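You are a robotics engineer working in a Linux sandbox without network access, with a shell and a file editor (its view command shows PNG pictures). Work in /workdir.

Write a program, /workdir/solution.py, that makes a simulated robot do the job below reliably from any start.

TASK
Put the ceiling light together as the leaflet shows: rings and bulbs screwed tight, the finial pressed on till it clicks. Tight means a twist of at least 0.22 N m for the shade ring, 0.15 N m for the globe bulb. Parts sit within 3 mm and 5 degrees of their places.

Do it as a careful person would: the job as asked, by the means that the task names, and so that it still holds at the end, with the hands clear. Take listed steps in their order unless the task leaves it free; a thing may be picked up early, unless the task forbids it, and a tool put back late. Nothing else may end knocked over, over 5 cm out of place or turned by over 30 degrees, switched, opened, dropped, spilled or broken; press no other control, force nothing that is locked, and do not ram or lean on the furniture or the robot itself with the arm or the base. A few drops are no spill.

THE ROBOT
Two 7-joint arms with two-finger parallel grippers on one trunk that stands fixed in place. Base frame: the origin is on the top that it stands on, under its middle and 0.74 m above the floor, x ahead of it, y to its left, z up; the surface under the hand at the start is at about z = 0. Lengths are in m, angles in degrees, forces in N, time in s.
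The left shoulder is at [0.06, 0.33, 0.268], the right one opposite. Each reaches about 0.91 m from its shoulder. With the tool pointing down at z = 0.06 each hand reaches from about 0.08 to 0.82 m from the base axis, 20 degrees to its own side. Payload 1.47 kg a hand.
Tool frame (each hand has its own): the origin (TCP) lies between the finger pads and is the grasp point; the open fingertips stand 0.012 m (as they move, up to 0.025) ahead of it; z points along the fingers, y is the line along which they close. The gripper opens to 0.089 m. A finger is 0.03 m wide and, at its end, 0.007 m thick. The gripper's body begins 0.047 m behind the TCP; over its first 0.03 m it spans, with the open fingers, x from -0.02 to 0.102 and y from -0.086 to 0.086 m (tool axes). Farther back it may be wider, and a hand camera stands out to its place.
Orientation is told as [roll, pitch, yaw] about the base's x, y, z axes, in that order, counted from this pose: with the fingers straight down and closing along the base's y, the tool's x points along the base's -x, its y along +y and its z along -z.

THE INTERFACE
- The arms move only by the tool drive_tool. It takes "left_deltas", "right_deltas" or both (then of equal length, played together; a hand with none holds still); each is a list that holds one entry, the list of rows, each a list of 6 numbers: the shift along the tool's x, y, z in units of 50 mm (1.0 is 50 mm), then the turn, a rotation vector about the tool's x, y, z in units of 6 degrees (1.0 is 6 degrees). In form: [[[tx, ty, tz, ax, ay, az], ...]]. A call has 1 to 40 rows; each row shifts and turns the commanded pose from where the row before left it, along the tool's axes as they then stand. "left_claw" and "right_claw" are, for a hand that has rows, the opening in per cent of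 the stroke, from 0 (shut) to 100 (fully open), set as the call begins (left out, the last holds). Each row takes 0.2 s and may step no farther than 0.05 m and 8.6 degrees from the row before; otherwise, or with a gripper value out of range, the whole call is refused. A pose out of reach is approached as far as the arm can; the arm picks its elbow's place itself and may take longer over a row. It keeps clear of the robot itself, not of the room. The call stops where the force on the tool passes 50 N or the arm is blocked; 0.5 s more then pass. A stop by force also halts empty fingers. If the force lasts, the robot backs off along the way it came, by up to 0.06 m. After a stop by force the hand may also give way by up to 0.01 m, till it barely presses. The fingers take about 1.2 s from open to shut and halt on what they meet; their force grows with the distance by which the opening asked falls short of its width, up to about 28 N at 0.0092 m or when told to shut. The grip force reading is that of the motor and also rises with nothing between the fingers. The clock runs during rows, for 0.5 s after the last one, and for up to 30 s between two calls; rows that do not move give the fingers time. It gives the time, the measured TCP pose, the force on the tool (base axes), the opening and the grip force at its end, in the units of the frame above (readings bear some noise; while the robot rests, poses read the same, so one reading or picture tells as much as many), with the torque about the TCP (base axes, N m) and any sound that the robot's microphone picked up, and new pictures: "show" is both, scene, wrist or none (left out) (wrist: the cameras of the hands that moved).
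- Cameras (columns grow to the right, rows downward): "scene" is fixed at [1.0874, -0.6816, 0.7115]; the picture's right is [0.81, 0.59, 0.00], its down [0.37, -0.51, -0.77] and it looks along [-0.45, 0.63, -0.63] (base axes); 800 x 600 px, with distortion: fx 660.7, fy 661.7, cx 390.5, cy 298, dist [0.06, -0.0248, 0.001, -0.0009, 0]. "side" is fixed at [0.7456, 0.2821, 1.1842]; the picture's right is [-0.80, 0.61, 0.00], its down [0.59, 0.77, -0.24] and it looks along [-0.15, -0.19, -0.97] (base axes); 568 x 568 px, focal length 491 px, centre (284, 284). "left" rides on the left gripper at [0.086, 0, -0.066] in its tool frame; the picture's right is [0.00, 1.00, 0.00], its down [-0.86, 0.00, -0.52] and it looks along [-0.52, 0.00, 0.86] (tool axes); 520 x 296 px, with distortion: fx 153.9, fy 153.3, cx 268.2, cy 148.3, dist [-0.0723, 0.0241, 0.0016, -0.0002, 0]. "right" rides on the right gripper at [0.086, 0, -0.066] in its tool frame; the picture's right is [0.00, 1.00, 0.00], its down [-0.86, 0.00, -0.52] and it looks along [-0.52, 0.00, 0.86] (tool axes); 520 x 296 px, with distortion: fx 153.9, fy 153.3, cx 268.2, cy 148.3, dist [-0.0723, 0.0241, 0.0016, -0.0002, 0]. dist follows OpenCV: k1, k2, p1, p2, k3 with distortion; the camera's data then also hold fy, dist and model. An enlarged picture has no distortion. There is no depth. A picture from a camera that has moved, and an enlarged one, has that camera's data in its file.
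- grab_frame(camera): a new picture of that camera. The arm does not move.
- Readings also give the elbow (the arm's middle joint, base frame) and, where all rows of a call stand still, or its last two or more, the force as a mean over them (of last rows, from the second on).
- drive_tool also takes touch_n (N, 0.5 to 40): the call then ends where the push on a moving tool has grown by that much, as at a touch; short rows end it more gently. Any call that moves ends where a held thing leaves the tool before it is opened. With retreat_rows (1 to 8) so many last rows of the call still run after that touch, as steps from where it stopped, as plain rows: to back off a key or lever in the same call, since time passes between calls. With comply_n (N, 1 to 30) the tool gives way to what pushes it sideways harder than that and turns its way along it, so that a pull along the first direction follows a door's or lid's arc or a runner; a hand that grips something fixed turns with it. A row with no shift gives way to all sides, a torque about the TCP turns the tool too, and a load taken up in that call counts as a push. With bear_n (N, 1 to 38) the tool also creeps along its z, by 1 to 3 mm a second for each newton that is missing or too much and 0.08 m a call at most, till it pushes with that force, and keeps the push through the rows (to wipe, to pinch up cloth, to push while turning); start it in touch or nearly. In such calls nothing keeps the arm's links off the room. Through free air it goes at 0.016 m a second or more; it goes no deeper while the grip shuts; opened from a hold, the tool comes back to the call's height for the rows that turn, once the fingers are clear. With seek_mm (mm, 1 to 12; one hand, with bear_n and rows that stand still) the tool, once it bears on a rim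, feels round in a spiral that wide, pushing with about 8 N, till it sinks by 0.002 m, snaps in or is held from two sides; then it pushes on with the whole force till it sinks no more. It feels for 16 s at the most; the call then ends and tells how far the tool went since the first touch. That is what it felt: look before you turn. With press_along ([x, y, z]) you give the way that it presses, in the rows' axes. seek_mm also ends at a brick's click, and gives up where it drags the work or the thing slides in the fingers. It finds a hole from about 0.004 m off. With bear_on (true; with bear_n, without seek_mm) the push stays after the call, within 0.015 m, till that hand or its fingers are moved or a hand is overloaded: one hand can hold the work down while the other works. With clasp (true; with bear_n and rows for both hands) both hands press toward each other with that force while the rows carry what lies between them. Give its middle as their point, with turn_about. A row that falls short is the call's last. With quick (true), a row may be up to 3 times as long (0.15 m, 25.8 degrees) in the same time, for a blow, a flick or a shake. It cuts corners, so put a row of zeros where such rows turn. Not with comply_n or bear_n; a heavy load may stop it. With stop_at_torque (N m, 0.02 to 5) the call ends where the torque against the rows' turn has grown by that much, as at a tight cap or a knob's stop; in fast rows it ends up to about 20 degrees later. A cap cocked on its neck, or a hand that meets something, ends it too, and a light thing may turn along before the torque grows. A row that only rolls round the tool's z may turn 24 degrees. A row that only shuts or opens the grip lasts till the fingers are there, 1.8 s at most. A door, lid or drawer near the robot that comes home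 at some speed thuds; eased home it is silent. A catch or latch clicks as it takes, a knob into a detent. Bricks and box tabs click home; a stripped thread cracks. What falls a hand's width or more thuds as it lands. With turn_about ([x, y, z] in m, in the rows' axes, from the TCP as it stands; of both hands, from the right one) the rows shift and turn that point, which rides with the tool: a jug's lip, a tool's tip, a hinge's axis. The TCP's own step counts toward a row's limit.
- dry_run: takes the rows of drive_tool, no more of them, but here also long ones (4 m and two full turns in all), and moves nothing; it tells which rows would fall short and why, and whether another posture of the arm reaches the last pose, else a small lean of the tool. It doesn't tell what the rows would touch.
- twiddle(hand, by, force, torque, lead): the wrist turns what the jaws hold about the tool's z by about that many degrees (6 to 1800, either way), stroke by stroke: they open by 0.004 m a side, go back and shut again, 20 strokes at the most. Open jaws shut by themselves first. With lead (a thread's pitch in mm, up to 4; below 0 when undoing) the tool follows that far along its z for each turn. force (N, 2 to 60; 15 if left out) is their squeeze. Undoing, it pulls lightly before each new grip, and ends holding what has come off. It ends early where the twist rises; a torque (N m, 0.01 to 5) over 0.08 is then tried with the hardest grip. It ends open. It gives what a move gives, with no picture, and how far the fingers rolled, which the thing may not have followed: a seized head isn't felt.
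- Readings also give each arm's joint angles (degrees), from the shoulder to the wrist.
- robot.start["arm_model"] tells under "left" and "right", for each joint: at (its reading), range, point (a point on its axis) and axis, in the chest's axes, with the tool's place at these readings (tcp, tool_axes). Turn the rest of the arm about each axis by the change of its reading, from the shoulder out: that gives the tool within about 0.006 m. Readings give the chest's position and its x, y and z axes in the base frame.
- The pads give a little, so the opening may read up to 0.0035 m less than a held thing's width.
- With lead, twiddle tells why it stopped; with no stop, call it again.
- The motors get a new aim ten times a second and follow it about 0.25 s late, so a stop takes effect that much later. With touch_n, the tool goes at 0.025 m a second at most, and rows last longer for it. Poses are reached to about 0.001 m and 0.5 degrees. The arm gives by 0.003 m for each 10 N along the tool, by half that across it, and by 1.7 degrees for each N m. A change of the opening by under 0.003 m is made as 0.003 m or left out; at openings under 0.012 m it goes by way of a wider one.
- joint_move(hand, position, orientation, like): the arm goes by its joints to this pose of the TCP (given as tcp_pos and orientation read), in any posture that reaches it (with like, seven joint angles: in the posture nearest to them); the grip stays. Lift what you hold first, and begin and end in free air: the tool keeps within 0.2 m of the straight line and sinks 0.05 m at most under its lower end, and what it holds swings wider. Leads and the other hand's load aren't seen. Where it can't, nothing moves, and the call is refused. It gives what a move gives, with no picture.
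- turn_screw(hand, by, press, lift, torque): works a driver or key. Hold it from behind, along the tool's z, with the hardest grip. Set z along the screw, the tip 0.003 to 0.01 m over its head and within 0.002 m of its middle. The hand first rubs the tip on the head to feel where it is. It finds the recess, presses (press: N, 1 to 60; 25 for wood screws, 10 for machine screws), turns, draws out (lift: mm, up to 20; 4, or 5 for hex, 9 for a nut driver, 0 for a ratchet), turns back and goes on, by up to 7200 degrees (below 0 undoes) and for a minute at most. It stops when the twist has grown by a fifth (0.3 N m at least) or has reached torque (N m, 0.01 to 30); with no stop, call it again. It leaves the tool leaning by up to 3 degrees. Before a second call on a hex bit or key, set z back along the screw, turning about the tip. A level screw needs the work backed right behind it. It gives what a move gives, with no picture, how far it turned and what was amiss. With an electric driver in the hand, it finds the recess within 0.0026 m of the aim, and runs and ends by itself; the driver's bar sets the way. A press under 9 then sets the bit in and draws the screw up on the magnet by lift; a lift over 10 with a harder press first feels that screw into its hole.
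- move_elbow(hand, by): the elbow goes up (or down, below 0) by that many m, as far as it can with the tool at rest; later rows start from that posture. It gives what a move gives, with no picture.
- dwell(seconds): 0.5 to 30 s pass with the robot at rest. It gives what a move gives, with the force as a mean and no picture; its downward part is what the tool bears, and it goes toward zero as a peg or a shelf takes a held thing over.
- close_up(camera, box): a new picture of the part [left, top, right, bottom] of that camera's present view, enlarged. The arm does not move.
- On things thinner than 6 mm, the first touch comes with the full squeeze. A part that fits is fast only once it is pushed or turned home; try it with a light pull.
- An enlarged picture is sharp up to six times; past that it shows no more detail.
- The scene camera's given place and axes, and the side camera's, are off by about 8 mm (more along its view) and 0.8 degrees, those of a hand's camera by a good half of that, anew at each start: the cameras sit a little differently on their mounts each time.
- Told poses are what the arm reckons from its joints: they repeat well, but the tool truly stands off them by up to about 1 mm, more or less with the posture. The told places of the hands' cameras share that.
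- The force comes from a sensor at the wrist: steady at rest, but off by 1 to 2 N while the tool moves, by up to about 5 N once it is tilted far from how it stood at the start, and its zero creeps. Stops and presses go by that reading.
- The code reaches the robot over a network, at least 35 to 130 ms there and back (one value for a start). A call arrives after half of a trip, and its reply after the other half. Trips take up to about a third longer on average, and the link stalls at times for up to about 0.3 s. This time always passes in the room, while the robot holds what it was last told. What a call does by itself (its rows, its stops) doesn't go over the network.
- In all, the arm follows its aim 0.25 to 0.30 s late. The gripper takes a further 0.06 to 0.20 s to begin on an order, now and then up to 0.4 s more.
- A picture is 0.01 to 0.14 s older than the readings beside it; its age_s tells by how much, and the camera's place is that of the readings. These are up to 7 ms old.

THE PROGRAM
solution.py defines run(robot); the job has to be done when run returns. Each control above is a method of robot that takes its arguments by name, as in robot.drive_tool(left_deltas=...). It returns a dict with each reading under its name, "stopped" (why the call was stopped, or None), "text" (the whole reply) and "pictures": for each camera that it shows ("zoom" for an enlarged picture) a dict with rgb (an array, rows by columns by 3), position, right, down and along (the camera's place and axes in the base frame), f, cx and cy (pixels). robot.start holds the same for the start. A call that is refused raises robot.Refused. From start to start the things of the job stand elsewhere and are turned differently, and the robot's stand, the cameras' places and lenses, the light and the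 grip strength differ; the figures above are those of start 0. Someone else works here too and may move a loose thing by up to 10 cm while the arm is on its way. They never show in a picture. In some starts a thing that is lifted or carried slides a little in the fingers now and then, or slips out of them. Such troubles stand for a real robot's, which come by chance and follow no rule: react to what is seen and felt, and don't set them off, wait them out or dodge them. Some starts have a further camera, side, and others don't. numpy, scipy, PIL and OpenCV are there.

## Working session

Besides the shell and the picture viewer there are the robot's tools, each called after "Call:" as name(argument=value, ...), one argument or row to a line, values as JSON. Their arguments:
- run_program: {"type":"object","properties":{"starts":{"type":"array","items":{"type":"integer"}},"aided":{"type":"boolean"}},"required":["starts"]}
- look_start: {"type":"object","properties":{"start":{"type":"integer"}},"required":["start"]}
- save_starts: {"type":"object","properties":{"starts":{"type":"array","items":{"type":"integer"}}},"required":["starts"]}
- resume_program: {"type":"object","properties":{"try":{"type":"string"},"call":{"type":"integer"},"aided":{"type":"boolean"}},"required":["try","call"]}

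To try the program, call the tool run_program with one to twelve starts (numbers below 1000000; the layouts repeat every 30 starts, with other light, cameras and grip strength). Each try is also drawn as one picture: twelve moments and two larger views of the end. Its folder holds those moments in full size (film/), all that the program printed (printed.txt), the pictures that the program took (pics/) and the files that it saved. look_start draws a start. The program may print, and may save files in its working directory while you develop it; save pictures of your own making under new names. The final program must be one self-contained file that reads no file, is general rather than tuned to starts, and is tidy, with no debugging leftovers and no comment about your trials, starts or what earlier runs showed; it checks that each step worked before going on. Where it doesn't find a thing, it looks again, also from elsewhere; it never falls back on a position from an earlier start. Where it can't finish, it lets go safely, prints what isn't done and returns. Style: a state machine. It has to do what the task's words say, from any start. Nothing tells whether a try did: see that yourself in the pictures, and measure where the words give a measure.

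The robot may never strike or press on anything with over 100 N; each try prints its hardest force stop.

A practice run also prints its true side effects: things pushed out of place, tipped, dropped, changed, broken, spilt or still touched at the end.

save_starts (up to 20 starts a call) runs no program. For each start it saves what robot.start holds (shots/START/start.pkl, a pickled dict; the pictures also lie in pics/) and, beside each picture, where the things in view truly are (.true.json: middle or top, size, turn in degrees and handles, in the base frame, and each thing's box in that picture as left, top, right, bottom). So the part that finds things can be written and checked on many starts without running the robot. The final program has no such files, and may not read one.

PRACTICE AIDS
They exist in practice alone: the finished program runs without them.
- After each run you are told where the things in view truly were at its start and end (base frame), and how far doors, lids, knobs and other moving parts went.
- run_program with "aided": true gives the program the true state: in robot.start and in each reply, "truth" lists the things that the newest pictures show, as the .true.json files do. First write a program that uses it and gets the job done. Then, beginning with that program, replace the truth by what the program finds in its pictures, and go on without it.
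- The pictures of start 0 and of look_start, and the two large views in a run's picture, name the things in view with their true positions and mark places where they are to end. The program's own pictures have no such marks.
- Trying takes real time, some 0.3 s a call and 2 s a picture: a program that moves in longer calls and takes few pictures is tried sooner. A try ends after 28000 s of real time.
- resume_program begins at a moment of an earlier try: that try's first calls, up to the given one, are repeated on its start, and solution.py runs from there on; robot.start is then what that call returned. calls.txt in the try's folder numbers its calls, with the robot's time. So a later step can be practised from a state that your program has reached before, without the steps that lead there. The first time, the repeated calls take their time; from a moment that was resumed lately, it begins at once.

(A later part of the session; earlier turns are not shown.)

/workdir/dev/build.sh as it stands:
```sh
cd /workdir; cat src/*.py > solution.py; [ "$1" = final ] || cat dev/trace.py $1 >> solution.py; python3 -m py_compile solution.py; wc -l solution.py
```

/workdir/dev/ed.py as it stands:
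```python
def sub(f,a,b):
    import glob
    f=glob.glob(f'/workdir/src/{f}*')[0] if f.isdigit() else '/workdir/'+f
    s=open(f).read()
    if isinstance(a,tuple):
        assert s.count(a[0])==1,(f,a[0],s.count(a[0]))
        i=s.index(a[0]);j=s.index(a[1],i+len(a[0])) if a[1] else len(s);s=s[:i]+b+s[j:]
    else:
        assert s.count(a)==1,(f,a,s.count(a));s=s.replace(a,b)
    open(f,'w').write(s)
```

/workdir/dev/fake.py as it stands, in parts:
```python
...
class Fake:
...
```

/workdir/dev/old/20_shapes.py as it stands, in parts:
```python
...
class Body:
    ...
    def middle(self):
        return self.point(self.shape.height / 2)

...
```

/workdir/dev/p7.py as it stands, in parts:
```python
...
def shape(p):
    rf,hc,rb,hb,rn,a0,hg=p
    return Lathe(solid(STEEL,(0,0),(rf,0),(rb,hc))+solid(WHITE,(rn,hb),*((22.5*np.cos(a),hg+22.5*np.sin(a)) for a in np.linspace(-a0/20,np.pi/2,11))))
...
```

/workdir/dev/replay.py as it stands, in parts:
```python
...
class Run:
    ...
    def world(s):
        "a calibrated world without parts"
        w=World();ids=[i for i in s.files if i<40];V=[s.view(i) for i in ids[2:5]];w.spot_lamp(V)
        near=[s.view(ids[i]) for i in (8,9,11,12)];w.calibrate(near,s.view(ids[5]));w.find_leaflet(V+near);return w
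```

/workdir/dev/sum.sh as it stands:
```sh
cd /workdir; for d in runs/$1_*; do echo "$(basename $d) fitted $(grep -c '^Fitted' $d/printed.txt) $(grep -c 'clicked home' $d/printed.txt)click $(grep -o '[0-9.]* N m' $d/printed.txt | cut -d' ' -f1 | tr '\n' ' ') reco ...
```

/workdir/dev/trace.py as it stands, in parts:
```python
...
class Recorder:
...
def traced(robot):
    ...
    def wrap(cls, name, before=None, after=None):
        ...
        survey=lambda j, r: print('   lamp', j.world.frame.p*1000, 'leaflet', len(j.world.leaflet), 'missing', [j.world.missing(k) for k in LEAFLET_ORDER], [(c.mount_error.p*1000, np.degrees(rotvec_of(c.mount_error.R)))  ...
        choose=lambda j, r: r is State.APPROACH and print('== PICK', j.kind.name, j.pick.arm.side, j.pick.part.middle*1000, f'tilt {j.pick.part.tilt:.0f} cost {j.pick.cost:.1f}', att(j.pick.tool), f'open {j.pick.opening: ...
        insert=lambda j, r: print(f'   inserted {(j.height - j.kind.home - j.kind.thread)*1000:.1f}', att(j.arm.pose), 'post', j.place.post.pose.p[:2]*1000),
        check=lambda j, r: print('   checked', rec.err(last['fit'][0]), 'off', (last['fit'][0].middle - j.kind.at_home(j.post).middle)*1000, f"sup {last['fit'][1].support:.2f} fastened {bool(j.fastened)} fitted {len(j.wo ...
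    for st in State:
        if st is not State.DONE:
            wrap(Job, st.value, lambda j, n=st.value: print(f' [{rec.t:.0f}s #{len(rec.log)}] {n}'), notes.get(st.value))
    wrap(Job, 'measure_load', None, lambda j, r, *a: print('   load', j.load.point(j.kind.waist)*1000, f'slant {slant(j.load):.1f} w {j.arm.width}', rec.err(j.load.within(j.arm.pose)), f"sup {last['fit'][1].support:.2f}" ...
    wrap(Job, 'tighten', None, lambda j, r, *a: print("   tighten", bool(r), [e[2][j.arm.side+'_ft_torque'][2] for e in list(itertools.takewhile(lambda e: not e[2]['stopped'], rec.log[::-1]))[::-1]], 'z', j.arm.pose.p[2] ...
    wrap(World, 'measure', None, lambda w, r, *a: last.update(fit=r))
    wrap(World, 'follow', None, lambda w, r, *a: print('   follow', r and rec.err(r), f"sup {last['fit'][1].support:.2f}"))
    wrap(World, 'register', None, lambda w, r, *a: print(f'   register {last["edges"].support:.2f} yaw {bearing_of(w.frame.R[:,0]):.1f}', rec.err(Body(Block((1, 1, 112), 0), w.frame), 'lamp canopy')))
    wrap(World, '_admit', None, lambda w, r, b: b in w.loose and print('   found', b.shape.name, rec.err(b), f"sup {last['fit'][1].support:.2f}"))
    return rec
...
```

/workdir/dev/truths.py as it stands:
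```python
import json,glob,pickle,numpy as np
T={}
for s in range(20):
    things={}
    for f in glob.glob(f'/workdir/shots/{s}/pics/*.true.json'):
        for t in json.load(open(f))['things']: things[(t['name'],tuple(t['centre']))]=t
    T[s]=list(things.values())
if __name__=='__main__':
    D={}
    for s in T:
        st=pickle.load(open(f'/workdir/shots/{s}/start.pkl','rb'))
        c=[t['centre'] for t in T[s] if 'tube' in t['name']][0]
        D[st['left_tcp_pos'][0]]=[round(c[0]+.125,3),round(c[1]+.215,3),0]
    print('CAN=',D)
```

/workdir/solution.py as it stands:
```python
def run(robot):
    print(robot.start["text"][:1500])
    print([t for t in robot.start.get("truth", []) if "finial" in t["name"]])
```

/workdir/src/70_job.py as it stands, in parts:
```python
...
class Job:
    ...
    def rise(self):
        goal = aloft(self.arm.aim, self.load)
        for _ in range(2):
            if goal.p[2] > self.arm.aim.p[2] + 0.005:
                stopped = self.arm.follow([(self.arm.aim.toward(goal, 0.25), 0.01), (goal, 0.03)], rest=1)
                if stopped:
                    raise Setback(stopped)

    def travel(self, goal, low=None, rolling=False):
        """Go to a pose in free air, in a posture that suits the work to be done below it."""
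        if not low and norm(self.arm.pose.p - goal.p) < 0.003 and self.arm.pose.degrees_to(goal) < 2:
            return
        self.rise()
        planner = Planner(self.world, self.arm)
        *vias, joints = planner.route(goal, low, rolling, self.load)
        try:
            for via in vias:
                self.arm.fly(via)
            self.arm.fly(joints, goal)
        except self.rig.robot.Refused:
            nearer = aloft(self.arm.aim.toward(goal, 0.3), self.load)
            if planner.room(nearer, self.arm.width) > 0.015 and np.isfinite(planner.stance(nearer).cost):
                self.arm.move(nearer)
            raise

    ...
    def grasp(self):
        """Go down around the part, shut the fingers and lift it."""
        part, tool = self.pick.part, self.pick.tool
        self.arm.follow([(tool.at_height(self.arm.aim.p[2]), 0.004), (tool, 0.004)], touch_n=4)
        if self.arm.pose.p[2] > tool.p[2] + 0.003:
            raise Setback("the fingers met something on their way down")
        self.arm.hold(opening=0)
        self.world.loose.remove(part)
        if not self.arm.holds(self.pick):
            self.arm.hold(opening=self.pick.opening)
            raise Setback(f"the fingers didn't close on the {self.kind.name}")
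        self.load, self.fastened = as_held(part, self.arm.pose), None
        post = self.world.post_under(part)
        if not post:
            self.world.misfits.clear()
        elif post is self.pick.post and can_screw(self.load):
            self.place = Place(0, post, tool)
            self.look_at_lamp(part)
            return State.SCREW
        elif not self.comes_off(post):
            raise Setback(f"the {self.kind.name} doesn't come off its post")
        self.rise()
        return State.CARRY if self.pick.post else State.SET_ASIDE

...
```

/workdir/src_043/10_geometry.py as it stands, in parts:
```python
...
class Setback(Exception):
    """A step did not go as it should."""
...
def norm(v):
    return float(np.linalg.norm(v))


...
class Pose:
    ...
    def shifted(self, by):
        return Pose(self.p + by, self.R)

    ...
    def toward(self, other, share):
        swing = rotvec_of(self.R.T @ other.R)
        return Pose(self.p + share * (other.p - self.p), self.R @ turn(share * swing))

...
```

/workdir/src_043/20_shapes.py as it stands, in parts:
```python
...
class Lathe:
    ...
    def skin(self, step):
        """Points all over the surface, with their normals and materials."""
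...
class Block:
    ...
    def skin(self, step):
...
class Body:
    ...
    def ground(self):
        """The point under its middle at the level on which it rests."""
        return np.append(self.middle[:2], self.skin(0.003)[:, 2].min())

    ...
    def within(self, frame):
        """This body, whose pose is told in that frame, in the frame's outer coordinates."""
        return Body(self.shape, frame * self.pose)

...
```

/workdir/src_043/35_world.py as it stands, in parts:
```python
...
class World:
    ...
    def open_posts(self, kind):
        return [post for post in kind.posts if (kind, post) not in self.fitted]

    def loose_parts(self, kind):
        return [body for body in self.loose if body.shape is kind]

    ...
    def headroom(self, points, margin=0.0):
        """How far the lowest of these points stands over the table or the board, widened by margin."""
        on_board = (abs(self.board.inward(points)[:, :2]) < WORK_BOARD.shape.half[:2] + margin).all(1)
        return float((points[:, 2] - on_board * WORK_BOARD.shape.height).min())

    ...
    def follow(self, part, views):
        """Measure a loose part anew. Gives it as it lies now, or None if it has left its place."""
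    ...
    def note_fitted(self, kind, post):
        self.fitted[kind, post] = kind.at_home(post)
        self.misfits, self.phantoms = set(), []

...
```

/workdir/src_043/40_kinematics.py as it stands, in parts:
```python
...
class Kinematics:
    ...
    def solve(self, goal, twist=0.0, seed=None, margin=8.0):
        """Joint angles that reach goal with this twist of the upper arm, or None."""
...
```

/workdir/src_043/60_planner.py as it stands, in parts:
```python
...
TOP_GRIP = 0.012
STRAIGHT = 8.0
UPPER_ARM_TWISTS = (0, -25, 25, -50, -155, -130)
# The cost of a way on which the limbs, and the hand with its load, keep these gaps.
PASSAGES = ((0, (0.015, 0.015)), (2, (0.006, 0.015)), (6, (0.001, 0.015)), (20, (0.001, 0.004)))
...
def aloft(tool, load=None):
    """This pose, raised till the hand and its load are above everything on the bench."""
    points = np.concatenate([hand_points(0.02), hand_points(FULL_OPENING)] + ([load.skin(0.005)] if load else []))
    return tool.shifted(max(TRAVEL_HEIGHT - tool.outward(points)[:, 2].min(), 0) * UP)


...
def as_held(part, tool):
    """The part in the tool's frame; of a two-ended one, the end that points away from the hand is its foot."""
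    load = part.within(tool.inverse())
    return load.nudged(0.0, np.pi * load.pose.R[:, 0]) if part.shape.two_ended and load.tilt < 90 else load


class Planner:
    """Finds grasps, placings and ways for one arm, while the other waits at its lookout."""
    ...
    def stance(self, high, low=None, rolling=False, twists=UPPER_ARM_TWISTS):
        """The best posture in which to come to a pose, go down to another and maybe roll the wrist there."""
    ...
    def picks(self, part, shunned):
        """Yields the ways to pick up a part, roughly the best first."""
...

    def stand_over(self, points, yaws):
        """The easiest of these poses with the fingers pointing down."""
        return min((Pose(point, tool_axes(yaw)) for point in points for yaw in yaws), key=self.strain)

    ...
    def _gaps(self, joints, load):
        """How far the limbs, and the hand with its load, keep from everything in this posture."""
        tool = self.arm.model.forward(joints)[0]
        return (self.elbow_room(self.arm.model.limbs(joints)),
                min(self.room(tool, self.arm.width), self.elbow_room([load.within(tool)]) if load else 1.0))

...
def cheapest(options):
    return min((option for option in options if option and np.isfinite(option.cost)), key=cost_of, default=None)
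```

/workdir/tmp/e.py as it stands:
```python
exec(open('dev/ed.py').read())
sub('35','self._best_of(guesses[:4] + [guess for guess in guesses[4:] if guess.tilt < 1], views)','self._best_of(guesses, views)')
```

```bash
cd /workdir; sh dev/build.sh final; md5sum solution.py; cat > dev/drops.py <<'E'
import pickle,glob,numpy as np
np.set_printoptions(precision=3,suppress=True)
for f in sorted(glob.glob('/workdir/runs/*/log.pkl')):
    L=pickle.load(open(f,'rb'))
    if not isinstance(L[0],tuple): continue
    for i,e in enumerate(L):
        if isinstance(e[2],dict) and 'left the tool' in str(e[2].get('stopped')):
            h=e[1].get('hand') or ('left' if 'left_deltas' in e[1] else 'right')
            p0=np.array([x for x in L[:i] if isinstance(x[2],dict) and h+'_tcp_pos' in x[2]][-1][2][h+'_tcp_pos'])
            before=[t for x in L[max(i-8,0):i] if isinstance(x[2],dict) for t in x[2].get('truth',[])]
            if not before: print(f[14:-8],i,e[0],'no truth');continue
            t=min(before,key=lambda t:np.linalg.norm(np.array(t['centre'])[:2]-p0[:2]))
            olds=[np.array(u['centre']) for x in L[:i] if isinstance(x[2],dict) for u in x[2].get('truth',[]) if u['name']==t['name']]
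            new=[np.array(u['centre']) for x in L[i:i+30] if isinstance(x[2],dict) for u in x[2].get('truth',[]) if u['name']==t['name']]
            far=[n for n in new if min(np.linalg.norm(n-o) for o in olds)>0.003]
            print(f[14:-8],i,e[0],t['name'],'from',np.array(t['centre']),'to',far[0] if far else 'same', 'moved %.0f mm'%(1000*np.linalg.norm((far[0]-t['centre'])[:2])) if far else '')
E
python dev/drops.py; ls runs/*/log.pkl | wc -l
```

```text
1905 solution.py
c0f9c16ee5c2ab195a0d331be2a52507  solution.py
020_start4 42 drive_tool socket sleeve from [ 0.502 -0.167  0.029] to [ 0.497 -0.174  0.029] moved 9 mm
020_start8 221 joint_move enamel shade from [ 0.378 -0.355  0.026] to [ 0.654 -0.373  0.03 ] moved 277 mm
020_start8 236 drive_tool enamel shade from [ 0.653 -0.375  0.028] to [ 0.666 -0.415  0.027] moved 42 mm
020_start8 599 drive_tool globe bulb from [0.526 0.22  0.031] to [0.523 0.211 0.031] moved 9 mm
021_start10 66 drive_tool socket sleeve from [ 0.7   -0.197  0.029] to [ 0.701 -0.177  0.029] moved 20 mm
021_start10 266 drive_tool enamel shade from [ 0.643 -0.4    0.028] to [ 0.622 -0.356  0.028] moved 49 mm
021_start19 66 drive_tool socket sleeve from [ 0.615 -0.096  0.029] to [ 0.541 -0.168  0.187] moved 103 mm
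024_start30 257 drive_tool enamel shade from [ 0.669 -0.354  0.028] to [ 0.617 -0.316  0.033] moved 64 mm
024_start38 140 drive_tool finial from [0.705 0.263 0.023] to [0.703 0.265 0.18 ] moved 3 mm
024_start38 253 drive_tool enamel shade from [ 0.654 -0.37   0.028] to [ 0.605 -0.422  0.025] moved 71 mm
029_start61 91 drive_tool socket sleeve from [ 0.692 -0.229  0.029] to [ 0.692 -0.229  0.187] moved 0 mm
029_start62 183 drive_tool enamel shade from [0.432 0.416 0.028] to [0.446 0.445 0.028] moved 32 mm
041_start172 66 drive_tool socket sleeve from [ 0.587 -0.235  0.029] to [ 0.587 -0.234  0.187] moved 1 mm
110
```

```bash
cd /workdir; python - <<'E'
exec(open('dev/ed.py').read())
sub('60','STRAIGHT = 8.0\n','STRAIGHT = 8.0\nEDGE_MARGIN = 0.09\n')
sub('60','    def stand_over(self, points, yaws):','''    def way_inward(self, load):
        """The poses that take a part, just gripped, in from the board's front edge, low over clear ground."""
        tool, board, model = self.arm.aim, self.world.board, self.arm.model
        too_far = board.inward(load.within(tool).middle)[0] + EDGE_MARGIN - WORK_BOARD.shape.half[0]
        for inward, aside, lift in itertools.product(np.arange(too_far, 0.02, -0.015), (0, -0.03, 0.03, -0.06, 0.06),
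                                                     (0.015, 0.03)):
            start = tool.shifted(lift * UP)
            end = start.shifted(board.R @ [-inward, aside, 0])
            poses = [start.toward(end, k / 8) for k in range(1, 9)] + [end.shifted(0.02 * k * UP) for k in (1, 2, 3)]
            postures = (model.solve(pose, seed=self.arm.joints) for pose in poses + [aloft(end, load)])
            open_ground = self.index.query(load.within(end).ground - lift * UP)[0] > load.shape.reach + 0.012
            if open_ground and all(joints is not None and min(self._gaps(joints, load)) > 0.008 for joints in postures):
                return [start, end]
        return []

    def stand_over(self, points, yaws):''')
sub('70','''            raise Setback(f"the {self.kind.name} doesn't come off its post")
        self.rise()
''','''            raise Setback(f"the {self.kind.name} doesn't come off its post")
        self.lift()
''')
sub('70','    def travel(self, goal, low=None, rolling=False):','''    def lift(self):
        """Raise the part just taken. One that could roll off the bench is first brought in from its edge."""
        way = Planner(self.world, self.arm).way_inward(self.load) if self.kind.lying else []
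        stopped = way and self.arm.follow([(pose, 0.01) for pose in way])
        if stopped:
            raise Setback(stopped)
        self.rise()

    def travel(self, goal, low=None, rolling=False):''')
E
awk 'length>120{print FILENAME": "FNR}' src/*.py; cat dev/plan_real.py | head -40; cat dev/mc.py | head -30
```

```text
"""plan_real.py RUN..: survey from recorded pictures, then plan every part (with travels)"""
exec(open('/workdir/dev/replay.py').read());cv2.setNumThreads(1)
def att(tool): return f"l{angle_between(tool.axis,-UP):.0f}>{bearing_of(tool.axis):.0f}"
def plan(name):
    t0=time.time();r=Run(name);w=r.world();ids=[i for i in r.files if i<40][:14];V=[r.view(i) for i in ids[:2]+ids[5:]]
    for k in EASIEST_FIRST: w.discover(k,V)
    T=[t for i in ids for t in r.truth(i)];out=[]
    for b in w.loose:
        t=min((t for t in T if t['name']==b.shape.name),key=lambda t:norm(b.middle-t['centre']))
        if norm(b.middle-t['centre'])>.005 or abs(b.tilt-t['tilt'])>8: out.append(f"ERR {b.shape.name} {np.round((b.middle-t['centre'])*1000)} t{b.tilt:.0f}/{t['tilt']}")
    if any(w.missing(k) for k in LEAFLET_ORDER): out.append(f'MISSING {[w.missing(k) for k in LEAFLET_ORDER]}')
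    j=Job(r);j.rig=r.rig;j.world=w;r.at(32);R=r.rig.readings=dict(r.rig.readings)
    def go(arm,high,low=None,roll=False,load=None):
        P=Planner(w,arm);c,q=P.stance(high,low,roll)
        if not np.isfinite(c): out.append(f'NO STANCE {high.p}');return
        via=[]
        try: *via,q=P.route(high,low,roll,load)
        except Setback: out.append(f'NO ROUTE {arm.side} {np.round(arm.joints)} {np.round(q)}')
        Q=[arm.joints]+via+[q];g=np.min([P._gaps(x,load) for a,b in zip(Q,Q[1:]) for x in np.linspace(a,b,25)],0)*1000
        if g[0]<6 or g[1]<12: out.append(f'NARROW {g}')
        R[arm.side+'_joint angles']=q
        if abs(q[2])>100: out.append(f'flip {np.round(q)} vias {len(via)}')
        return f'q{q[0]:.0f},{q[1]:.0f},{q[2]:.0f} c{c:.1f}'
    for a in r.rig.arms: R[a.side+'_joint angles']=Planner(w,a).stance(a.lookout).joints
    while True:
        try: st=j.choose()
        except Setback as e:
            out.append(f'FAIL {e} {[(p.middle*1000,round(p.tilt),round(bearing_of(p.pose.axis))) for p in w.loose_parts(j.kind)]}');break
        if st is not State.APPROACH: break
        p=j.pick;load=as_held(p.part,p.tool);j.shunned=[];a=go(p.arm,aloft(p.tool),p.tool);w.loose.remove(p.part)
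        P=Planner(w,p.arm);pl=P.best_place(load,[p.post]) if p.post else None
        b=pl and go(p.arm,aloft(pl.tool,load),pl.tool,can_screw(load),load)
        if not pl or p.cost>(11 if slant(load)>21 else 7) or slant(load)>60: out.append(f'{j.kind.name[-6:]} {p.arm.side[0]} {np.round(p.part.middle*1000)} t{p.part.tilt:.0f}>{bearing_of(p.part.pose.axis):.0f} cost {p.cost:.1f} {att(p.tool)} room {P.room(p.tool,p.opening,j.kind.width)*1000:.0f} {a} -> {pl and att(pl.tool)} {b}')
        if not p.post:
            R[p.arm.side+'_grip_width']=p.width;sp=P.clear_spot(p.part,p.tool);out.append(f'ASIDE {sp and sp.tool.p}')
            if sp: w.loose.append(p.part.within(p.tool.inverse()).within(sp.tool));continue
        post=p.post or w.open_posts(j.kind)[0];w.fitted[j.kind,post]=j.kind.at_home(post)
    print(name,f'{time.time()-t0:.0f}s',*out,sep='\n   ');return j
if __name__=='__main__':
    for n in sys.argv[1:]: plan(n)
exec(open('/workdir/dev/fake.py').read().split("if __name__")[0].replace("exec(compile(open('/workdir/dev/trace.py').read(),'/workdir/dev/trace.py','exec'))",""));cv2.setNumThreads(1)
rng=np.random.default_rng(int(sys.argv[1]));t0=time.time();C=collections.Counter()
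while time.time()-t0<480:
    s=int(rng.integers(20));f=Fake(s);w=f.w;j=Job(f);j.world=w;R=j.rig.readings=dict(j.rig.readings)
    for a in j.rig.arms: R[a.side+'_joint angles']=Planner(w,a).stance(a.lookout).joints
    for kind in LEAFLET_ORDER:
        old=w.loose_parts(kind)
        if old:
            w.loose=[b for b in w.loose if b not in old];o=old[rng.integers(len(old))]
            for i in rng.permutation(len(kind.posts))[1:]: w.note_fitted(kind,kind.posts[i])
            tree=cKDTree(np.concatenate([b.skin(.005) for b in w.bodies() if b.shape is not WORK_BOARD.shape])[:,:2])
            for _ in range(300):
                po=kind.postures[rng.integers(len(kind.postures)) if rng.random()<.6 else 0]
                if kind is BULB and po.tilt<5: continue
                b=po.within(Pose(o.middle*[1,1,0]+rng.uniform(0,.1)*heading(rng.uniform(0,360))));b=b.within(Pose(-w.headroom(b.skin(.003))*UP))
                if 5<b.tilt<35 and not (b.skin(.003)[:,2].min()<.002 and w.headroom(b.pose.p[None]-.022*heading(bearing_of(b.pose.axis)))<b.pose.p[2]-.005): continue
                if tree.query(b.skin(.004)[:,:2])[0].min()>.004: break
            else: b=o
            w.loose.append(b);j.shunned=[];j.pick=None;j.choose();p=j.pick
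            res='none' if not p else 'ok' if p.post else 'aside';C[res]+=1
            if res!='ok' or p.cost>25: print(s,kind.name,np.round(b.middle*1000),f't{b.tilt:.0f}>{bearing_of(b.pose.axis):.0f}',res,p and round(p.cost),'lamp',np.round(w.frame.p[:2]*1000),'leaflet',np.round(w.leaflet[0].middle[:2]*1000),flush=True)
            w.loose=[x for x in w.loose if x is not b]
        for q in kind.posts: w.note_fitted(kind,q)
print(C)
```

```bash
cd /workdir; cat > dev/inw.py <<'E'
exec(open('/workdir/dev/fake.py').read().split("if __name__")[0].replace("exec(compile(open('/workdir/dev/trace.py').read(),'/workdir/dev/trace.py','exec'))",""));cv2.setNumThreads(1)
def work(s):
    f=Fake(s);w=f.w;j=Job(f);j.world=w;R=j.rig.readings=dict(j.rig.readings);out=[]
    for kind in LEAFLET_ORDER:
        for part in sorted(w.loose_parts(kind),key=lambda p:p.middle[0]):
            if kind.lying and w.board.inward(part.middle)[0]>.17-EDGE_MARGIN+.02:
                for a in j.rig.arms: R[a.side+'_joint angles']=Planner(w,a).stance(a.lookout).joints
                arm=j.rig.arms[int(part.middle[1]<0)];p=cheapest(itertools.islice(Planner(w,arm,[part]).picks(part,[]),8))
                if not p: out.append(f'{kind.name[-6:]} nopick')
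                else:
                    P=Planner(w,arm,[part]);q=P.stance(aloft(p.tool),p.tool).joints
                    R[arm.side+'_joint angles']=arm.model.solve(p.tool,seed=q);R[arm.side+'_grip_width']=p.width;arm.aim=p.tool
                    t=time.time();way=P.way_inward(as_held(part,p.tool))
                    out.append(f"{kind.name[-6:]} {175-1000*w.board.inward(part.middle)[0]-5:.0f}mm t{part.tilt:.0f}: {np.round((way[1].p-p.tool.p)*1000) if way else 'NONE'} {time.time()-t:.1f}s")
            w.loose.remove(part);w.note_fitted(kind,w.open_posts(kind)[0])
    return f'{s} '+' | '.join(out)
if __name__=='__main__':
    import multiprocessing
    for s in multiprocessing.Pool(2).imap(work,range(20)): print(s,flush=True)
E
export OMP_NUM_THREADS=1; time python dev/inw.py 2>&1 | tail -24
```

```text
0 sleeve 48mm t0: [-42.   0.  15.] 0.1s | finial 55mm t93: [-35.   0.  15.] 0.1s
1 sleeve 33mm t0: [-57.   0.  15.] 0.1s | finial 45mm t0: [-45.   0.  15.] 0.1s | e bulb 60mm t0: NONE 0.0s
2 sleeve 14mm t0: [-76.   0.  15.] 0.1s | finial 1mm t93: [-89.   0.  15.] 0.1s | e bulb 60mm t0: NONE 0.0s
3 sleeve 6mm t0: [-84.   0.  15.] 0.1s | finial 39mm t93: [-51.   0.  15.] 0.1s | e bulb 60mm t0: NONE 0.0s
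4 sleeve 15mm t0: [-75.   0.  15.] 0.1s | finial 37mm t93: [-53.   0.  15.] 0.1s | e bulb 60mm t0: NONE 0.0s
5 sleeve 58mm t0: [-32.   0.  15.] 0.1s | finial 18mm t93: [-72.  60.  15.] 0.1s
6 sleeve 43mm t0: [-47.   0.  15.] 0.1s | sleeve 1mm t0: [-89. -60.  15.] 0.1s | finial 6mm t93: [-84.   0.  15.] 0.1s | e bulb 60mm t0: NONE 0.0s
7 sleeve 43mm t0: [-47.   0.  15.] 0.1s | finial 12mm t93: [-78. -60.  15.] 0.1s | e bulb 60mm t0: NONE 0.0s
8 sleeve 2mm t0: [-88.   0.  15.] 0.1s | finial 20mm t93: NONE 0.0s
9 sleeve 54mm t0: [-36.   0.  15.] 0.1s | finial 42mm t93: [-48.   0.  15.] 0.1s
10 sleeve 24mm t0: [-66.   0.  15.] 0.1s | finial 11mm t93: [-79.   0.  15.] 0.1s | e bulb 60mm t0: NONE 0.0s
11 sleeve 24mm t0: [-66.   0.  15.] 0.1s | sleeve 2mm t0: NONE 0.0s | finial 3mm t93: [-72.  30.  15.] 0.1s | e bulb 60mm t0: NONE 0.0s
12 sleeve 55mm t0: [-35.   0.  15.] 0.1s | finial 26mm t93: [-64.   0.  15.] 0.1s | e bulb 60mm t0: NONE 0.0s
13 sleeve 11mm t0: [-79.   0.  15.] 0.1s | finial 46mm t93: [-44. -60.  15.] 0.1s | e bulb 60mm t0: NONE 0.0s
14 sleeve 7mm t0: [-83.   0.  15.] 0.1s | finial 45mm t0: [-45.   0.  15.] 0.1s
15 sleeve 2mm t0: [-88.   0.  15.] 0.1s | finial 3mm t93: [-87.  30.  15.] 0.1s
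16 sleeve 49mm t0: [-41.   0.  15.] 0.1s | finial 45mm t0: [-45.   0.  15.] 0.1s | e bulb 60mm t0: NONE 0.0s
17 sleeve 16mm t0: [-74.   0.  15.] 0.1s | finial 49mm t93: [-41.   0.  15.] 0.1s
18 sleeve 8mm t0: [-82.   0.  15.] 0.1s | finial 28mm t93: [-62. -30.  15.] 0.1s | e bulb 60mm t0: NONE 0.0s
19 sleeve 60mm t0: [-30.   0.  15.] 0.1s | finial 2mm t93: [-88.   0.  15.] 0.1s | e bulb 64mm t78: [-26.   0.  15.] 0.1s
real	0m22.987s
user	0m44.085s
sys	0m0.425s
```

```bash
cd /workdir; python - <<'E'
exec(open('dev/ed.py').read())
sub('60',('    def way_inward(self, load):','    def stand_over('),'''    def way_inward(self, load):
        """The poses that take a part, just gripped, in from the board's front edge, low over clear ground."""
        tool, board, model = self.arm.aim, self.world.board, self.arm.model
        too_far = board.inward(load.within(tool).middle)[0] + EDGE_MARGIN - WORK_BOARD.shape.half[0]
        inwards, asides = np.arange(too_far, 0.02, -0.015), (0, -0.03, 0.03, -0.06, 0.06)
        for inward, aside, lift in itertools.product(inwards, asides, (0.015, 0.03)):
            start = tool.shifted(lift * UP)
            end = start.shifted(board.R @ [-inward, aside, 0])
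            part = load.within(end)
            gap_around = self.index.query(part.ground - lift * UP)[0] - load.shape.reach
            if gap_around < 0.012 or self.world.headroom(part.skin(0.005)) < 0.01:
                continue
            poses = [start.toward(end, k / 8) for k in range(1, 9)] + [end.shifted(0.02 * k * UP) for k in (1, 2, 3)]
            postures = (model.solve(pose, seed=self.arm.joints) for pose in poses + [aloft(end, load)])
            if all(joints is not None and min(self._gaps(joints, load)) > 0.008 for joints in postures):
                return [start, end]
        return []

''')
sub('dev/trace.py',"    wrap(Job, 'tighten',","    wrap(Planner, 'way_inward', None, lambda p, r, *a: r and print('   inward', (r[1].p - p.arm.aim.p) * 1000))\n    wrap(Job, 'tighten',")
E
awk 'length>120{print FILENAME": "FNR}' src/*.py; export OMP_NUM_THREADS=1; python dev/inw.py 2>&1 | grep -v bulb | head -8 | cut -c1-150;  python dev/inw.py 2>&1 | grep -o "\(sleeve\|finial\)[^|]*NONE"; sh dev/build.sh
```

```text
0 sleeve 48mm t0: [-42.   0.  15.] 0.1s | finial 55mm t93: [-35.   0.  15.] 0.1s
5 sleeve 58mm t0: [-32.   0.  15.] 0.0s | finial 18mm t93: [-72.  60.  15.] 0.1s
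8 sleeve 2mm t0: [-88.   0.  15.] 0.0s | finial 20mm t93: NONE 0.0s
9 sleeve 54mm t0: [-36.   0.  15.] 0.1s | finial 42mm t93: [-48.   0.  15.] 0.1s
14 sleeve 7mm t0: [-83.   0.  15.] 0.1s | finial 45mm t0: [-45.   0.  15.] 0.1s
15 sleeve 2mm t0: [-88.   0.  15.] 0.1s | finial 3mm t93: [-87.  30.  15.] 0.1s
17 sleeve 16mm t0: [-74.   0.  15.] 0.1s | finial 49mm t93: [-41.   0.  15.] 0.1s
finial 20mm t93: NONE
sleeve 2mm t0: NONE
2008 solution.py
```

Call:
run_program(
  starts=[247,174,175,176,179,182],
  aided=true,
)

```text
start 247: the program ran to its end; ended at 1031 s after 607 calls; force stops 0; side effects: none; picture: runs/045_start247/film.png
truly, at the start (base frame, m): socket sleeve middle [0.682, -0.159, 0.029], turned 123.0 degrees; enamel shade middle [0.578, -0.408, 0.028], turned -105.0 degrees; socket sleeve middle [0.589, -0.169, 0.029], turned 128.0 degrees; enamel shade middle [0.386, -0.313, 0.028], turned 75.0 degrees; socket sleeve middle [0.506, -0.185, 0.029], turned 90.0 degrees; enamel shade middle [0.428, 0.38, 0.028], turned -152.0 degrees; stem tube middle [0.425, -0.185, 0.053], turned 90.0 degrees; shade ring middle [0.582, 0.329, 0.02], turned 106.0 degrees; shade ring middle [0.653, 0.445, 0.02], turned 97.0 degrees; shade ring middle [0.683, 0.314, 0.02], turned 3.0 degrees; globe bulb middle [0.665, 0.235, 0.05], turned 90.0 degrees; globe bulb middle [0.587, 0.266, 0.031], turned 113.0 degrees; globe bulb middle [0.426, 0.238, 0.031], turned -2.0 degrees; finial middle [0.713, 0.423, 0.023], turned -81.0 degrees; light leaflet middle [0.214, 0.01, 0.133], turned 84.0 degrees; lamp canopy middle [0.55, 0.03, 0.068], turned 90.0 degrees
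truly, at the end (base frame, m): socket sleeve middle [0.595, -0.053, 0.049], turned 118.0 degrees; enamel shade middle [0.457, 0.033, 0.081], turned -110.0 degrees; socket sleeve middle [0.458, 0.033, 0.049], turned 155.0 degrees; enamel shade middle [0.596, -0.052, 0.081], turned 12.0 degrees; socket sleeve middle [0.601, 0.109, 0.049], turned -4.0 degrees; enamel shade middle [0.601, 0.109, 0.081], turned -157.0 degrees; stem tube middle [0.551, 0.03, 0.073], turned 137.0 degrees; shade ring middle [0.601, 0.11, 0.077], turned 109.0 degrees; shade ring middle [0.596, -0.053, 0.077], turned -119.0 degrees; shade ring middle [0.457, 0.033, 0.077], turned -162.0 degrees; globe bulb middle [0.457, 0.033, 0.109], turned -99.0 degrees; globe bulb middle [0.601, 0.11, 0.109], turned 110.0 degrees; globe bulb middle [0.596, -0.053, 0.109], turned 127.0 degrees; finial middle [0.551, 0.03, 0.131], turned 90.0 degrees; drop cloth middle [0.222, 0.59, 0.025], its own corners [[0.142, 0.687, 0.007], [0.19, 0.593, 0.001], [0.141, 0.512, 0.04], [0.304, 0.586, 0.003]], 16% lying open

start 174: the program ran to its end; ended at 1054 s after 586 calls; force stops 0; side effects: none; picture: runs/045_start174/film.png
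truly, at the start (base frame, m): socket sleeve middle [0.67, -0.185, 0.029], turned 90.0 degrees; enamel shade middle [0.637, -0.301, 0.028], turned 79.0 degrees; socket sleeve middle [0.582, -0.155, 0.029], turned 53.0 degrees; enamel shade middle [0.414, -0.374, 0.028], turned -123.0 degrees; socket sleeve middle [0.502, -0.162, 0.029], turned -83.0 degrees; enamel shade middle [0.401, 0.359, 0.028], turned -27.0 degrees; stem tube middle [0.425, -0.185, 0.053], turned 90.0 degrees; shade ring middle [0.595, 0.325, 0.02], turned 90.0 degrees; shade ring middle [0.594, 0.498, 0.008], turned -133.0 degrees; shade ring middle [0.68, 0.325, 0.02], turned 90.0 degrees; globe bulb middle [0.665, 0.235, 0.05], turned 90.0 degrees; globe bulb middle [0.565, 0.235, 0.05], turned 90.0 degrees; globe bulb middle [0.406, 0.234, 0.03], turned 104.0 degrees; finial middle [0.685, 0.456, 0.023], turned -31.0 degrees; lamp canopy middle [0.55, 0.03, 0.068], turned 90.0 degrees; light leaflet middle [0.207, 0.018, 0.133], turned 96.0 degrees
truly, at the end (base frame, m): socket sleeve middle [0.598, -0.051, 0.049], turned 105.0 degrees; enamel shade middle [0.457, 0.03, 0.081], turned 123.0 degrees; socket sleeve middle [0.598, 0.112, 0.049], turned 38.0 degrees; enamel shade middle [0.598, -0.052, 0.081], turned 177.0 degrees; socket sleeve middle [0.457, 0.03, 0.049], turned -54.0 degrees; enamel shade middle [0.598, 0.111, 0.081], turned 167.0 degrees; stem tube middle [0.551, 0.031, 0.073], turned 139.0 degrees; shade ring middle [0.457, 0.03, 0.077], turned 126.0 degrees; shade ring middle [0.598, 0.111, 0.077], turned -82.0 degrees; shade ring middle [0.598, -0.052, 0.077], turned -99.0 degrees; globe bulb middle [0.457, 0.03, 0.109], turned -141.0 degrees; globe bulb middle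 [0.598, 0.111, 0.109], turned 173.0 degrees; globe bulb middle [0.598, -0.052, 0.109], turned 98.0 degrees; finial middle [0.551, 0.03, 0.131], turned -117.0 degrees; drop cloth middle [0.222, 0.59, 0.025], its own corners [[0.142, 0.687, 0.007], [0.19, 0.593, 0.001], [0.141, 0.512, 0.04], [0.304, 0.586, 0.003]], 16% lying open

start 175: the program ran to its end; ended at 1059 s after 608 calls; force stops 0; side effects: none; picture: runs/045_start175/film.png
truly, at the start (base frame, m): socket sleeve middle [0.717, -0.186, 0.029], turned 91.0 degrees; enamel shade middle [0.674, -0.368, 0.028], turned 121.0 degrees; socket sleeve middle [0.588, -0.185, 0.029], turned 90.0 degrees; enamel shade middle [0.451, -0.418, 0.026], turned -42.0 degrees; socket sleeve middle [0.503, -0.168, 0.029], turned -154.0 degrees; enamel shade middle [0.396, 0.366, 0.028], turned -82.0 degrees; stem tube middle [0.425, -0.185, 0.053], turned 90.0 degrees; shade ring middle [0.595, 0.325, 0.02], turned 90.0 degrees; shade ring middle [0.57, 0.508, 0.008], turned -99.0 degrees; shade ring middle [0.68, 0.325, 0.02], turned 90.0 degrees; globe bulb middle [0.665, 0.235, 0.05], turned 90.0 degrees; globe bulb middle [0.522, 0.23, 0.031], turned -141.0 degrees; globe bulb middle [0.432, 0.206, 0.031], turned -109.0 degrees; finial middle [0.717, 0.464, 0.023], turned 20.0 degrees; lamp canopy middle [0.55, 0.03, 0.068], turned 90.0 degrees; light leaflet middle [0.203, -0.04, 0.133], turned 89.0 degrees
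truly, at the end (base frame, m): socket sleeve middle [0.602, 0.109, 0.049], turned 102.0 degrees; enamel shade middle [0.458, 0.034, 0.081], turned -123.0 degrees; socket sleeve middle [0.458, 0.034, 0.049], turned 132.0 degrees; enamel shade middle [0.595, -0.054, 0.081], turned 117.0 degrees; socket sleeve middle [0.594, -0.055, 0.049], turned -106.0 degrees; enamel shade middle [0.602, 0.109, 0.081], turned -89.0 degrees; stem tube middle [0.552, 0.03, 0.073], turned 52.0 degrees; shade ring middle [0.602, 0.109, 0.077], turned 139.0 degrees; shade ring middle [0.458, 0.034, 0.077], turned 48.0 degrees; shade ring middle [0.595, -0.054, 0.077], turned -131.0 degrees; globe bulb middle [0.458, 0.034, 0.109], turned -68.0 degrees; globe bulb middle [0.602, 0.109, 0.109], turned 126.0 degrees; globe bulb middle [0.595, -0.054, 0.109], turned -78.0 degrees; finial middle [0.551, 0.03, 0.131], turned -113.0 degrees; drop cloth middle [0.222, 0.59, 0.025], its own corners [[0.142, 0.687, 0.007], [0.19, 0.593, 0.001], [0.141, 0.512, 0.04], [0.304, 0.586, 0.003]], 16% lying open

start 176: the program ran to its end; ended at 1123 s after 653 calls; force stops 0; side effects: none; picture: runs/045_start176/film.png
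truly, at the start (base frame, m): socket sleeve middle [0.719, -0.077, 0.029], turned 90.0 degrees; enamel shade middle [0.632, -0.373, 0.028], turned -106.0 degrees; socket sleeve middle [0.597, -0.163, 0.029], turned -20.0 degrees; enamel shade middle [0.392, -0.302, 0.028], turned -117.0 degrees; socket sleeve middle [0.516, -0.166, 0.029], turned 120.0 degrees; enamel shade middle [0.374, 0.375, 0.025], turned -11.0 degrees; stem tube middle [0.425, -0.185, 0.053], turned 90.0 degrees; shade ring middle [0.595, 0.325, 0.02], turned 90.0 degrees; shade ring middle [0.629, 0.497, 0.014], turned -146.0 degrees; shade ring middle [0.68, 0.325, 0.02], turned 90.0 degrees; globe bulb middle [0.665, 0.235, 0.05], turned 90.0 degrees; globe bulb middle [0.526, 0.243, 0.031], turned -145.0 degrees; globe bulb middle [0.376, 0.255, 0.027], turned 157.0 degrees; finial middle [0.72, 0.423, 0.023], turned 4.0 degrees; light leaflet middle [0.208, 0.039, 0.133], turned 96.0 degrees; drop cloth middle [0.222, 0.59, 0.025], its own corners [[0.142, 0.687, 0.007], [0.189, 0.593, 0.001], [0.14, 0.512, 0.04], [0.304, 0.586, 0.003]], 16% lying open
truly, at the end (base frame, m): socket sleeve middle [0.6, 0.11, 0.049], turned 118.0 degrees; enamel shade middle [0.457, 0.031, 0.081], turned -47.0 degrees; socket sleeve middle [0.597, -0.053, 0.049], turned -20.0 degrees; enamel shade middle [0.597, -0.053, 0.081], turned 178.0 degrees; socket sleeve middle [0.458, 0.03, 0.049], turned 164.0 degrees; enamel shade middle [0.601, 0.11, 0.081], turned 154.0 degrees; stem tube middle [0.551, 0.029, 0.073], turned 143.0 degrees; shade ring middle [0.6, 0.11, 0.077], turned 20.0 degrees; shade ring middle [0.597, -0.053, 0.077], turned 12.0 degrees; shade ring middle [0.457, 0.031, 0.077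], turned -84.0 degrees; globe bulb middle [0.457, 0.031, 0.109], turned 113.0 degrees; globe bulb middle [0.6, 0.11, 0.109], turned 143.0 degrees; globe bulb middle [0.597, -0.053, 0.109], turned -113.0 degrees; finial middle [0.551, 0.029, 0.131], turned 95.0 degrees; drop cloth middle [0.222, 0.59, 0.025], its own corners [[0.142, 0.687, 0.007], [0.189, 0.593, 0.001], [0.14, 0.512, 0.04], [0.304, 0.586, 0.003]], 16% lying open

start 179: the program ran to its end; ended at 1011 s after 581 calls; force stops 0; side effects: none; picture: runs/045_start179/film.png
truly, at the start (base frame, m): socket sleeve middle [0.675, -0.215, 0.029], turned 77.0 degrees; enamel shade middle [0.635, -0.391, 0.028], turned 65.0 degrees; socket sleeve middle [0.589, -0.164, 0.029], turned -64.0 degrees; enamel shade middle [0.388, -0.289, 0.028], turned -88.0 degrees; socket sleeve middle [0.505, -0.148, 0.029], turned 168.0 degrees; enamel shade middle [0.464, 0.412, 0.028], turned 169.0 degrees; stem tube middle [0.425, -0.185, 0.053], turned 90.0 degrees; shade ring middle [0.595, 0.325, 0.02], turned 90.0 degrees; shade ring middle [0.602, 0.397, 0.02], turned -104.0 degrees; shade ring middle [0.68, 0.325, 0.02], turned 90.0 degrees; globe bulb middle [0.665, 0.235, 0.05], turned 90.0 degrees; globe bulb middle [0.565, 0.235, 0.05], turned 90.0 degrees; globe bulb middle [0.412, 0.223, 0.031], turned -153.0 degrees; finial middle [0.678, 0.379, 0.023], turned -45.0 degrees; light leaflet middle [0.204, -0.059, 0.133], turned 90.0 degrees; drop cloth middle [0.222, 0.59, 0.025], its own corners [[0.142, 0.687, 0.007], [0.19, 0.593, 0.001], [0.141, 0.512, 0.04], [0.304, 0.586, 0.003]], 16% lying open
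truly, at the end (base frame, m): socket sleeve middle [0.457, 0.034, 0.049], turned 92.0 degrees; enamel shade middle [0.456, 0.035, 0.081], turned 176.0 degrees; socket sleeve middle [0.594, -0.052, 0.049], turned -67.0 degrees; enamel shade middle [0.595, -0.052, 0.081], turned 87.0 degrees; socket sleeve middle [0.601, 0.109, 0.049], turned 166.0 degrees; enamel shade middle [0.601, 0.11, 0.081], turned 163.0 degrees; stem tube middle [0.551, 0.031, 0.073], turned 92.0 degrees; shade ring middle [0.457, 0.034, 0.077], turned -123.0 degrees; shade ring middle [0.601, 0.11, 0.077], turned -86.0 degrees; shade ring middle [0.594, -0.053, 0.077], turned -129.0 degrees; globe bulb middle [0.457, 0.034, 0.109], turned -84.0 degrees; globe bulb middle [0.601, 0.11, 0.109], turned 141.0 degrees; globe bulb middle [0.594, -0.053, 0.109], turned 141.0 degrees; finial middle [0.55, 0.03, 0.131], turned -109.0 degrees; drop cloth middle [0.222, 0.59, 0.025], its own corners [[0.142, 0.687, 0.007], [0.19, 0.593, 0.001], [0.141, 0.512, 0.04], [0.304, 0.586, 0.003]], 16% lying open

start 182: the program ran to its end; ended at 1047 s after 597 calls; force stops 0; side effects: none; picture: runs/045_start182/film.png
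truly, at the start (base frame, m): socket sleeve middle [0.711, -0.167, 0.029], turned 141.0 degrees; enamel shade middle [0.637, -0.291, 0.028], turned 90.0 degrees; socket sleeve middle [0.588, -0.185, 0.029], turned 90.0 degrees; enamel shade middle [0.421, -0.382, 0.028], turned -171.0 degrees; socket sleeve middle [0.506, -0.185, 0.029], turned 90.0 degrees; enamel shade middle [0.432, 0.415, 0.028], turned -115.0 degrees; stem tube middle [0.425, -0.185, 0.053], turned 90.0 degrees; shade ring middle [0.595, 0.325, 0.02], turned 90.0 degrees; shade ring middle [0.567, 0.41, 0.02], turned 173.0 degrees; shade ring middle [0.519, 0.225, 0.02], turned -145.0 degrees; globe bulb middle [0.665, 0.235, 0.05], turned 90.0 degrees; globe bulb middle [0.424, 0.293, 0.031], turned 127.0 degrees; globe bulb middle [0.437, 0.209, 0.031], turned -79.0 degrees; finial middle [0.724, 0.41, 0.023], turned 48.0 degrees; light leaflet middle [0.208, -0.038, 0.133], turned 82.0 degrees; lamp canopy middle [0.55, 0.03, 0.068], turned 90.0 degrees
truly, at the end (base frame, m): socket sleeve middle [0.598, 0.11, 0.049], turned 170.0 degrees; enamel shade middle [0.455, 0.031, 0.081], turned -153.0 degrees; socket sleeve middle [0.455, 0.032, 0.049], turned 133.0 degrees; enamel shade middle [0.594, -0.053, 0.081], turned -8.0 degrees; socket sleeve middle [0.594, -0.053, 0.049], turned 113.0 degrees; enamel shade middle [0.598, 0.11, 0.081], turned -118.0 degrees; stem tube middle [0.549, 0.029, 0.073], turned 127.0 degrees; shade ring middle [0.594, -0.053, 0.077], turned -131.0 degrees; shade ring middle [0.455, 0.031, 0.077], turned -168.0 degrees; shade ring middle [0.598, 0.109, 0.077], turned -23.0 degrees; globe bulb middle [0.455, 0.031, 0.109], turned -83.0 degrees; globe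 bulb middle [0.598, 0.109, 0.109], turned 126.0 degrees; globe bulb middle [0.594, -0.053, 0.109], turned -109.0 degrees; finial middle [0.549, 0.029, 0.131], turned 81.0 degrees; drop cloth middle [0.222, 0.59, 0.025], its own corners [[0.142, 0.687, 0.007], [0.189, 0.593, 0.001], [0.14, 0.512, 0.04], [0.304, 0.586, 0.003]], 16% lying open
```

```bash
cd /workdir; sh dev/sum.sh 045; grep "SETBACK\|REFUSED" runs/045_*/printed.txt | cut -c1-170; grep -h -A3 "inward" runs/045_*/printed.txt | grep "inward\|load\|stopped" | cut -c1-130
```

```text
045_start174 fitted 14 1click 0.42 0.41 0.45 0.23 0.24 0.24  recov 0 The light is put together.
045_start175 fitted 14 1click 0.42 0.50 0.56 0.23 0.24 0.24  recov 1 The light is put together.
045_start176 fitted 14 1click 0.46 0.46 0.45 0.23 0.23 0.24  recov 1 The light is put together.
045_start179 fitted 14 1click 0.43 0.42 0.49 0.24 0.23 0.23  recov 0 The light is put together.
045_start182 fitted 14 1click 0.49 0.48 0.48 0.23 0.24 0.24  recov 1 The light is put together.
045_start247 fitted 14 1click 0.44 0.50 0.44 0.23 0.24 0.23  recov 0 The light is put together.
runs/045_start175/printed.txt:   SETBACK grasp stopped in row 6 (right hand): the held thing left the tool; the commanded pose is now the measured one
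runs/045_start176/printed.txt:   SETBACK approach the shade ring doesn't lie as it did
runs/045_start176/printed.txt:   REFUSED joint_move it found no way there; nothing moved
runs/045_start182/printed.txt:   SETBACK grasp stopped in row 8 (left hand): the held thing left the tool; the commanded pose is now the measured one
   inward [-20.1   0.1  15. ]
   load [ 0.1 -0.6 11. ] slant 0.4 w 0.0484 at [ 647.8 -185.7  187.2] err [-0.2  0.3  1.2] tilt 0.4/0 sup 0.88
   inward [-48.2   0.2  15. ]
   load [-0.9 -0.3 16.3] slant 94.7 w 0.0216 at [634.3 456.4 181. ] err [-0.7 -0.6 -0. ] tilt 94.8/93 sup 0.65
   inward [-79.7  -0.   15. ]
   load [ 0.2  0.2 11.3] slant 20.2 w 0.0485 at [ 638.1 -185.9  188.2] err [0.1 0.1 1.2] tilt 0.3/0 sup 0.74
   inward [-82.3  -0.   15. ]
   load [ 0.5  0.5 17.1] slant 84.2 w 0.0215 at [636.3 463.1 181.1] err [ 1.3 -0.9  0.1] tilt 94.1/93 sup 0.65
   inward [-83.9 -59.9  15. ]
   load [ 1.8  0.9 11.2] slant 20.5 w 0.05 at [ 635.3 -138.1  189.3] err [ 0.3 -1.1  1.3] tilt 0.6/0 sup 0.71
   inward [-83.8   0.1  15. ]
   load [-1.   0.6 20.4] slant 85.9 w 0.0216 at [635.2 424.6 179.5] err [-0.8  0.6 -1.5] tilt 95.9/93 sup 0.71
   inward [-38.6   0.   15. ]
   load [ 0.1  0.2 10.6] slant 0.5 w 0.05 at [ 634.6 -214.6  188.4] err [-1.4  0.4  1.4] tilt 0.5/0 sup 0.84
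   inward [-27.8  60.   15. ]
   load [-1.2 -0.1 16.6] slant 94.9 w 0.0216 at [649.  438.8 181.5] err [-1.  -0.2 -0.5] tilt 94.9/93 sup 0.80
   inward [-76.4   0.1  15. ]
   load [ 0.1  0.6 11.1] slant 20.9 w 0.0495 at [ 634.2 -165.9  188.8] err [-0.8  1.1  0.8] tilt 1.0/0 sup 0.79
   inward [-89.4   0.2  15. ]
   load [ 7.1  0.6 19.3] slant 43.1 w 0.022 at [636.3 410.2 190.8] err [1.3 0.2 0.8] tilt 93.1/93 sup 0.89
   inward [-48.6 -59.8  15. ]
   load [ 2.5  0.2 25.5] slant 0.5 w 0.0483 at [ 633.4 -218.3  173.5] err [ 0.4 -0.3  1.5] tilt 0.5/0 sup 0.77
   inward [-75.6 -59.7  15. ]
   load [-1.8 -0.1 20.8] slant 85.8 w 0.0216 at [639.3 363.2 180. ] err [ 2.3  0.2 -1. ] tilt 95.6/93 sup 0.64
```

```bash
cd /workdir; sh dev/build.sh final; grep -c "development trace" solution.py; rm -rf src_046; cp -r src src_046; md5sum solution.py
```

```text
1932 solution.py
0
c0f473203b09dcaaac9597db650fef1b  solution.py
```

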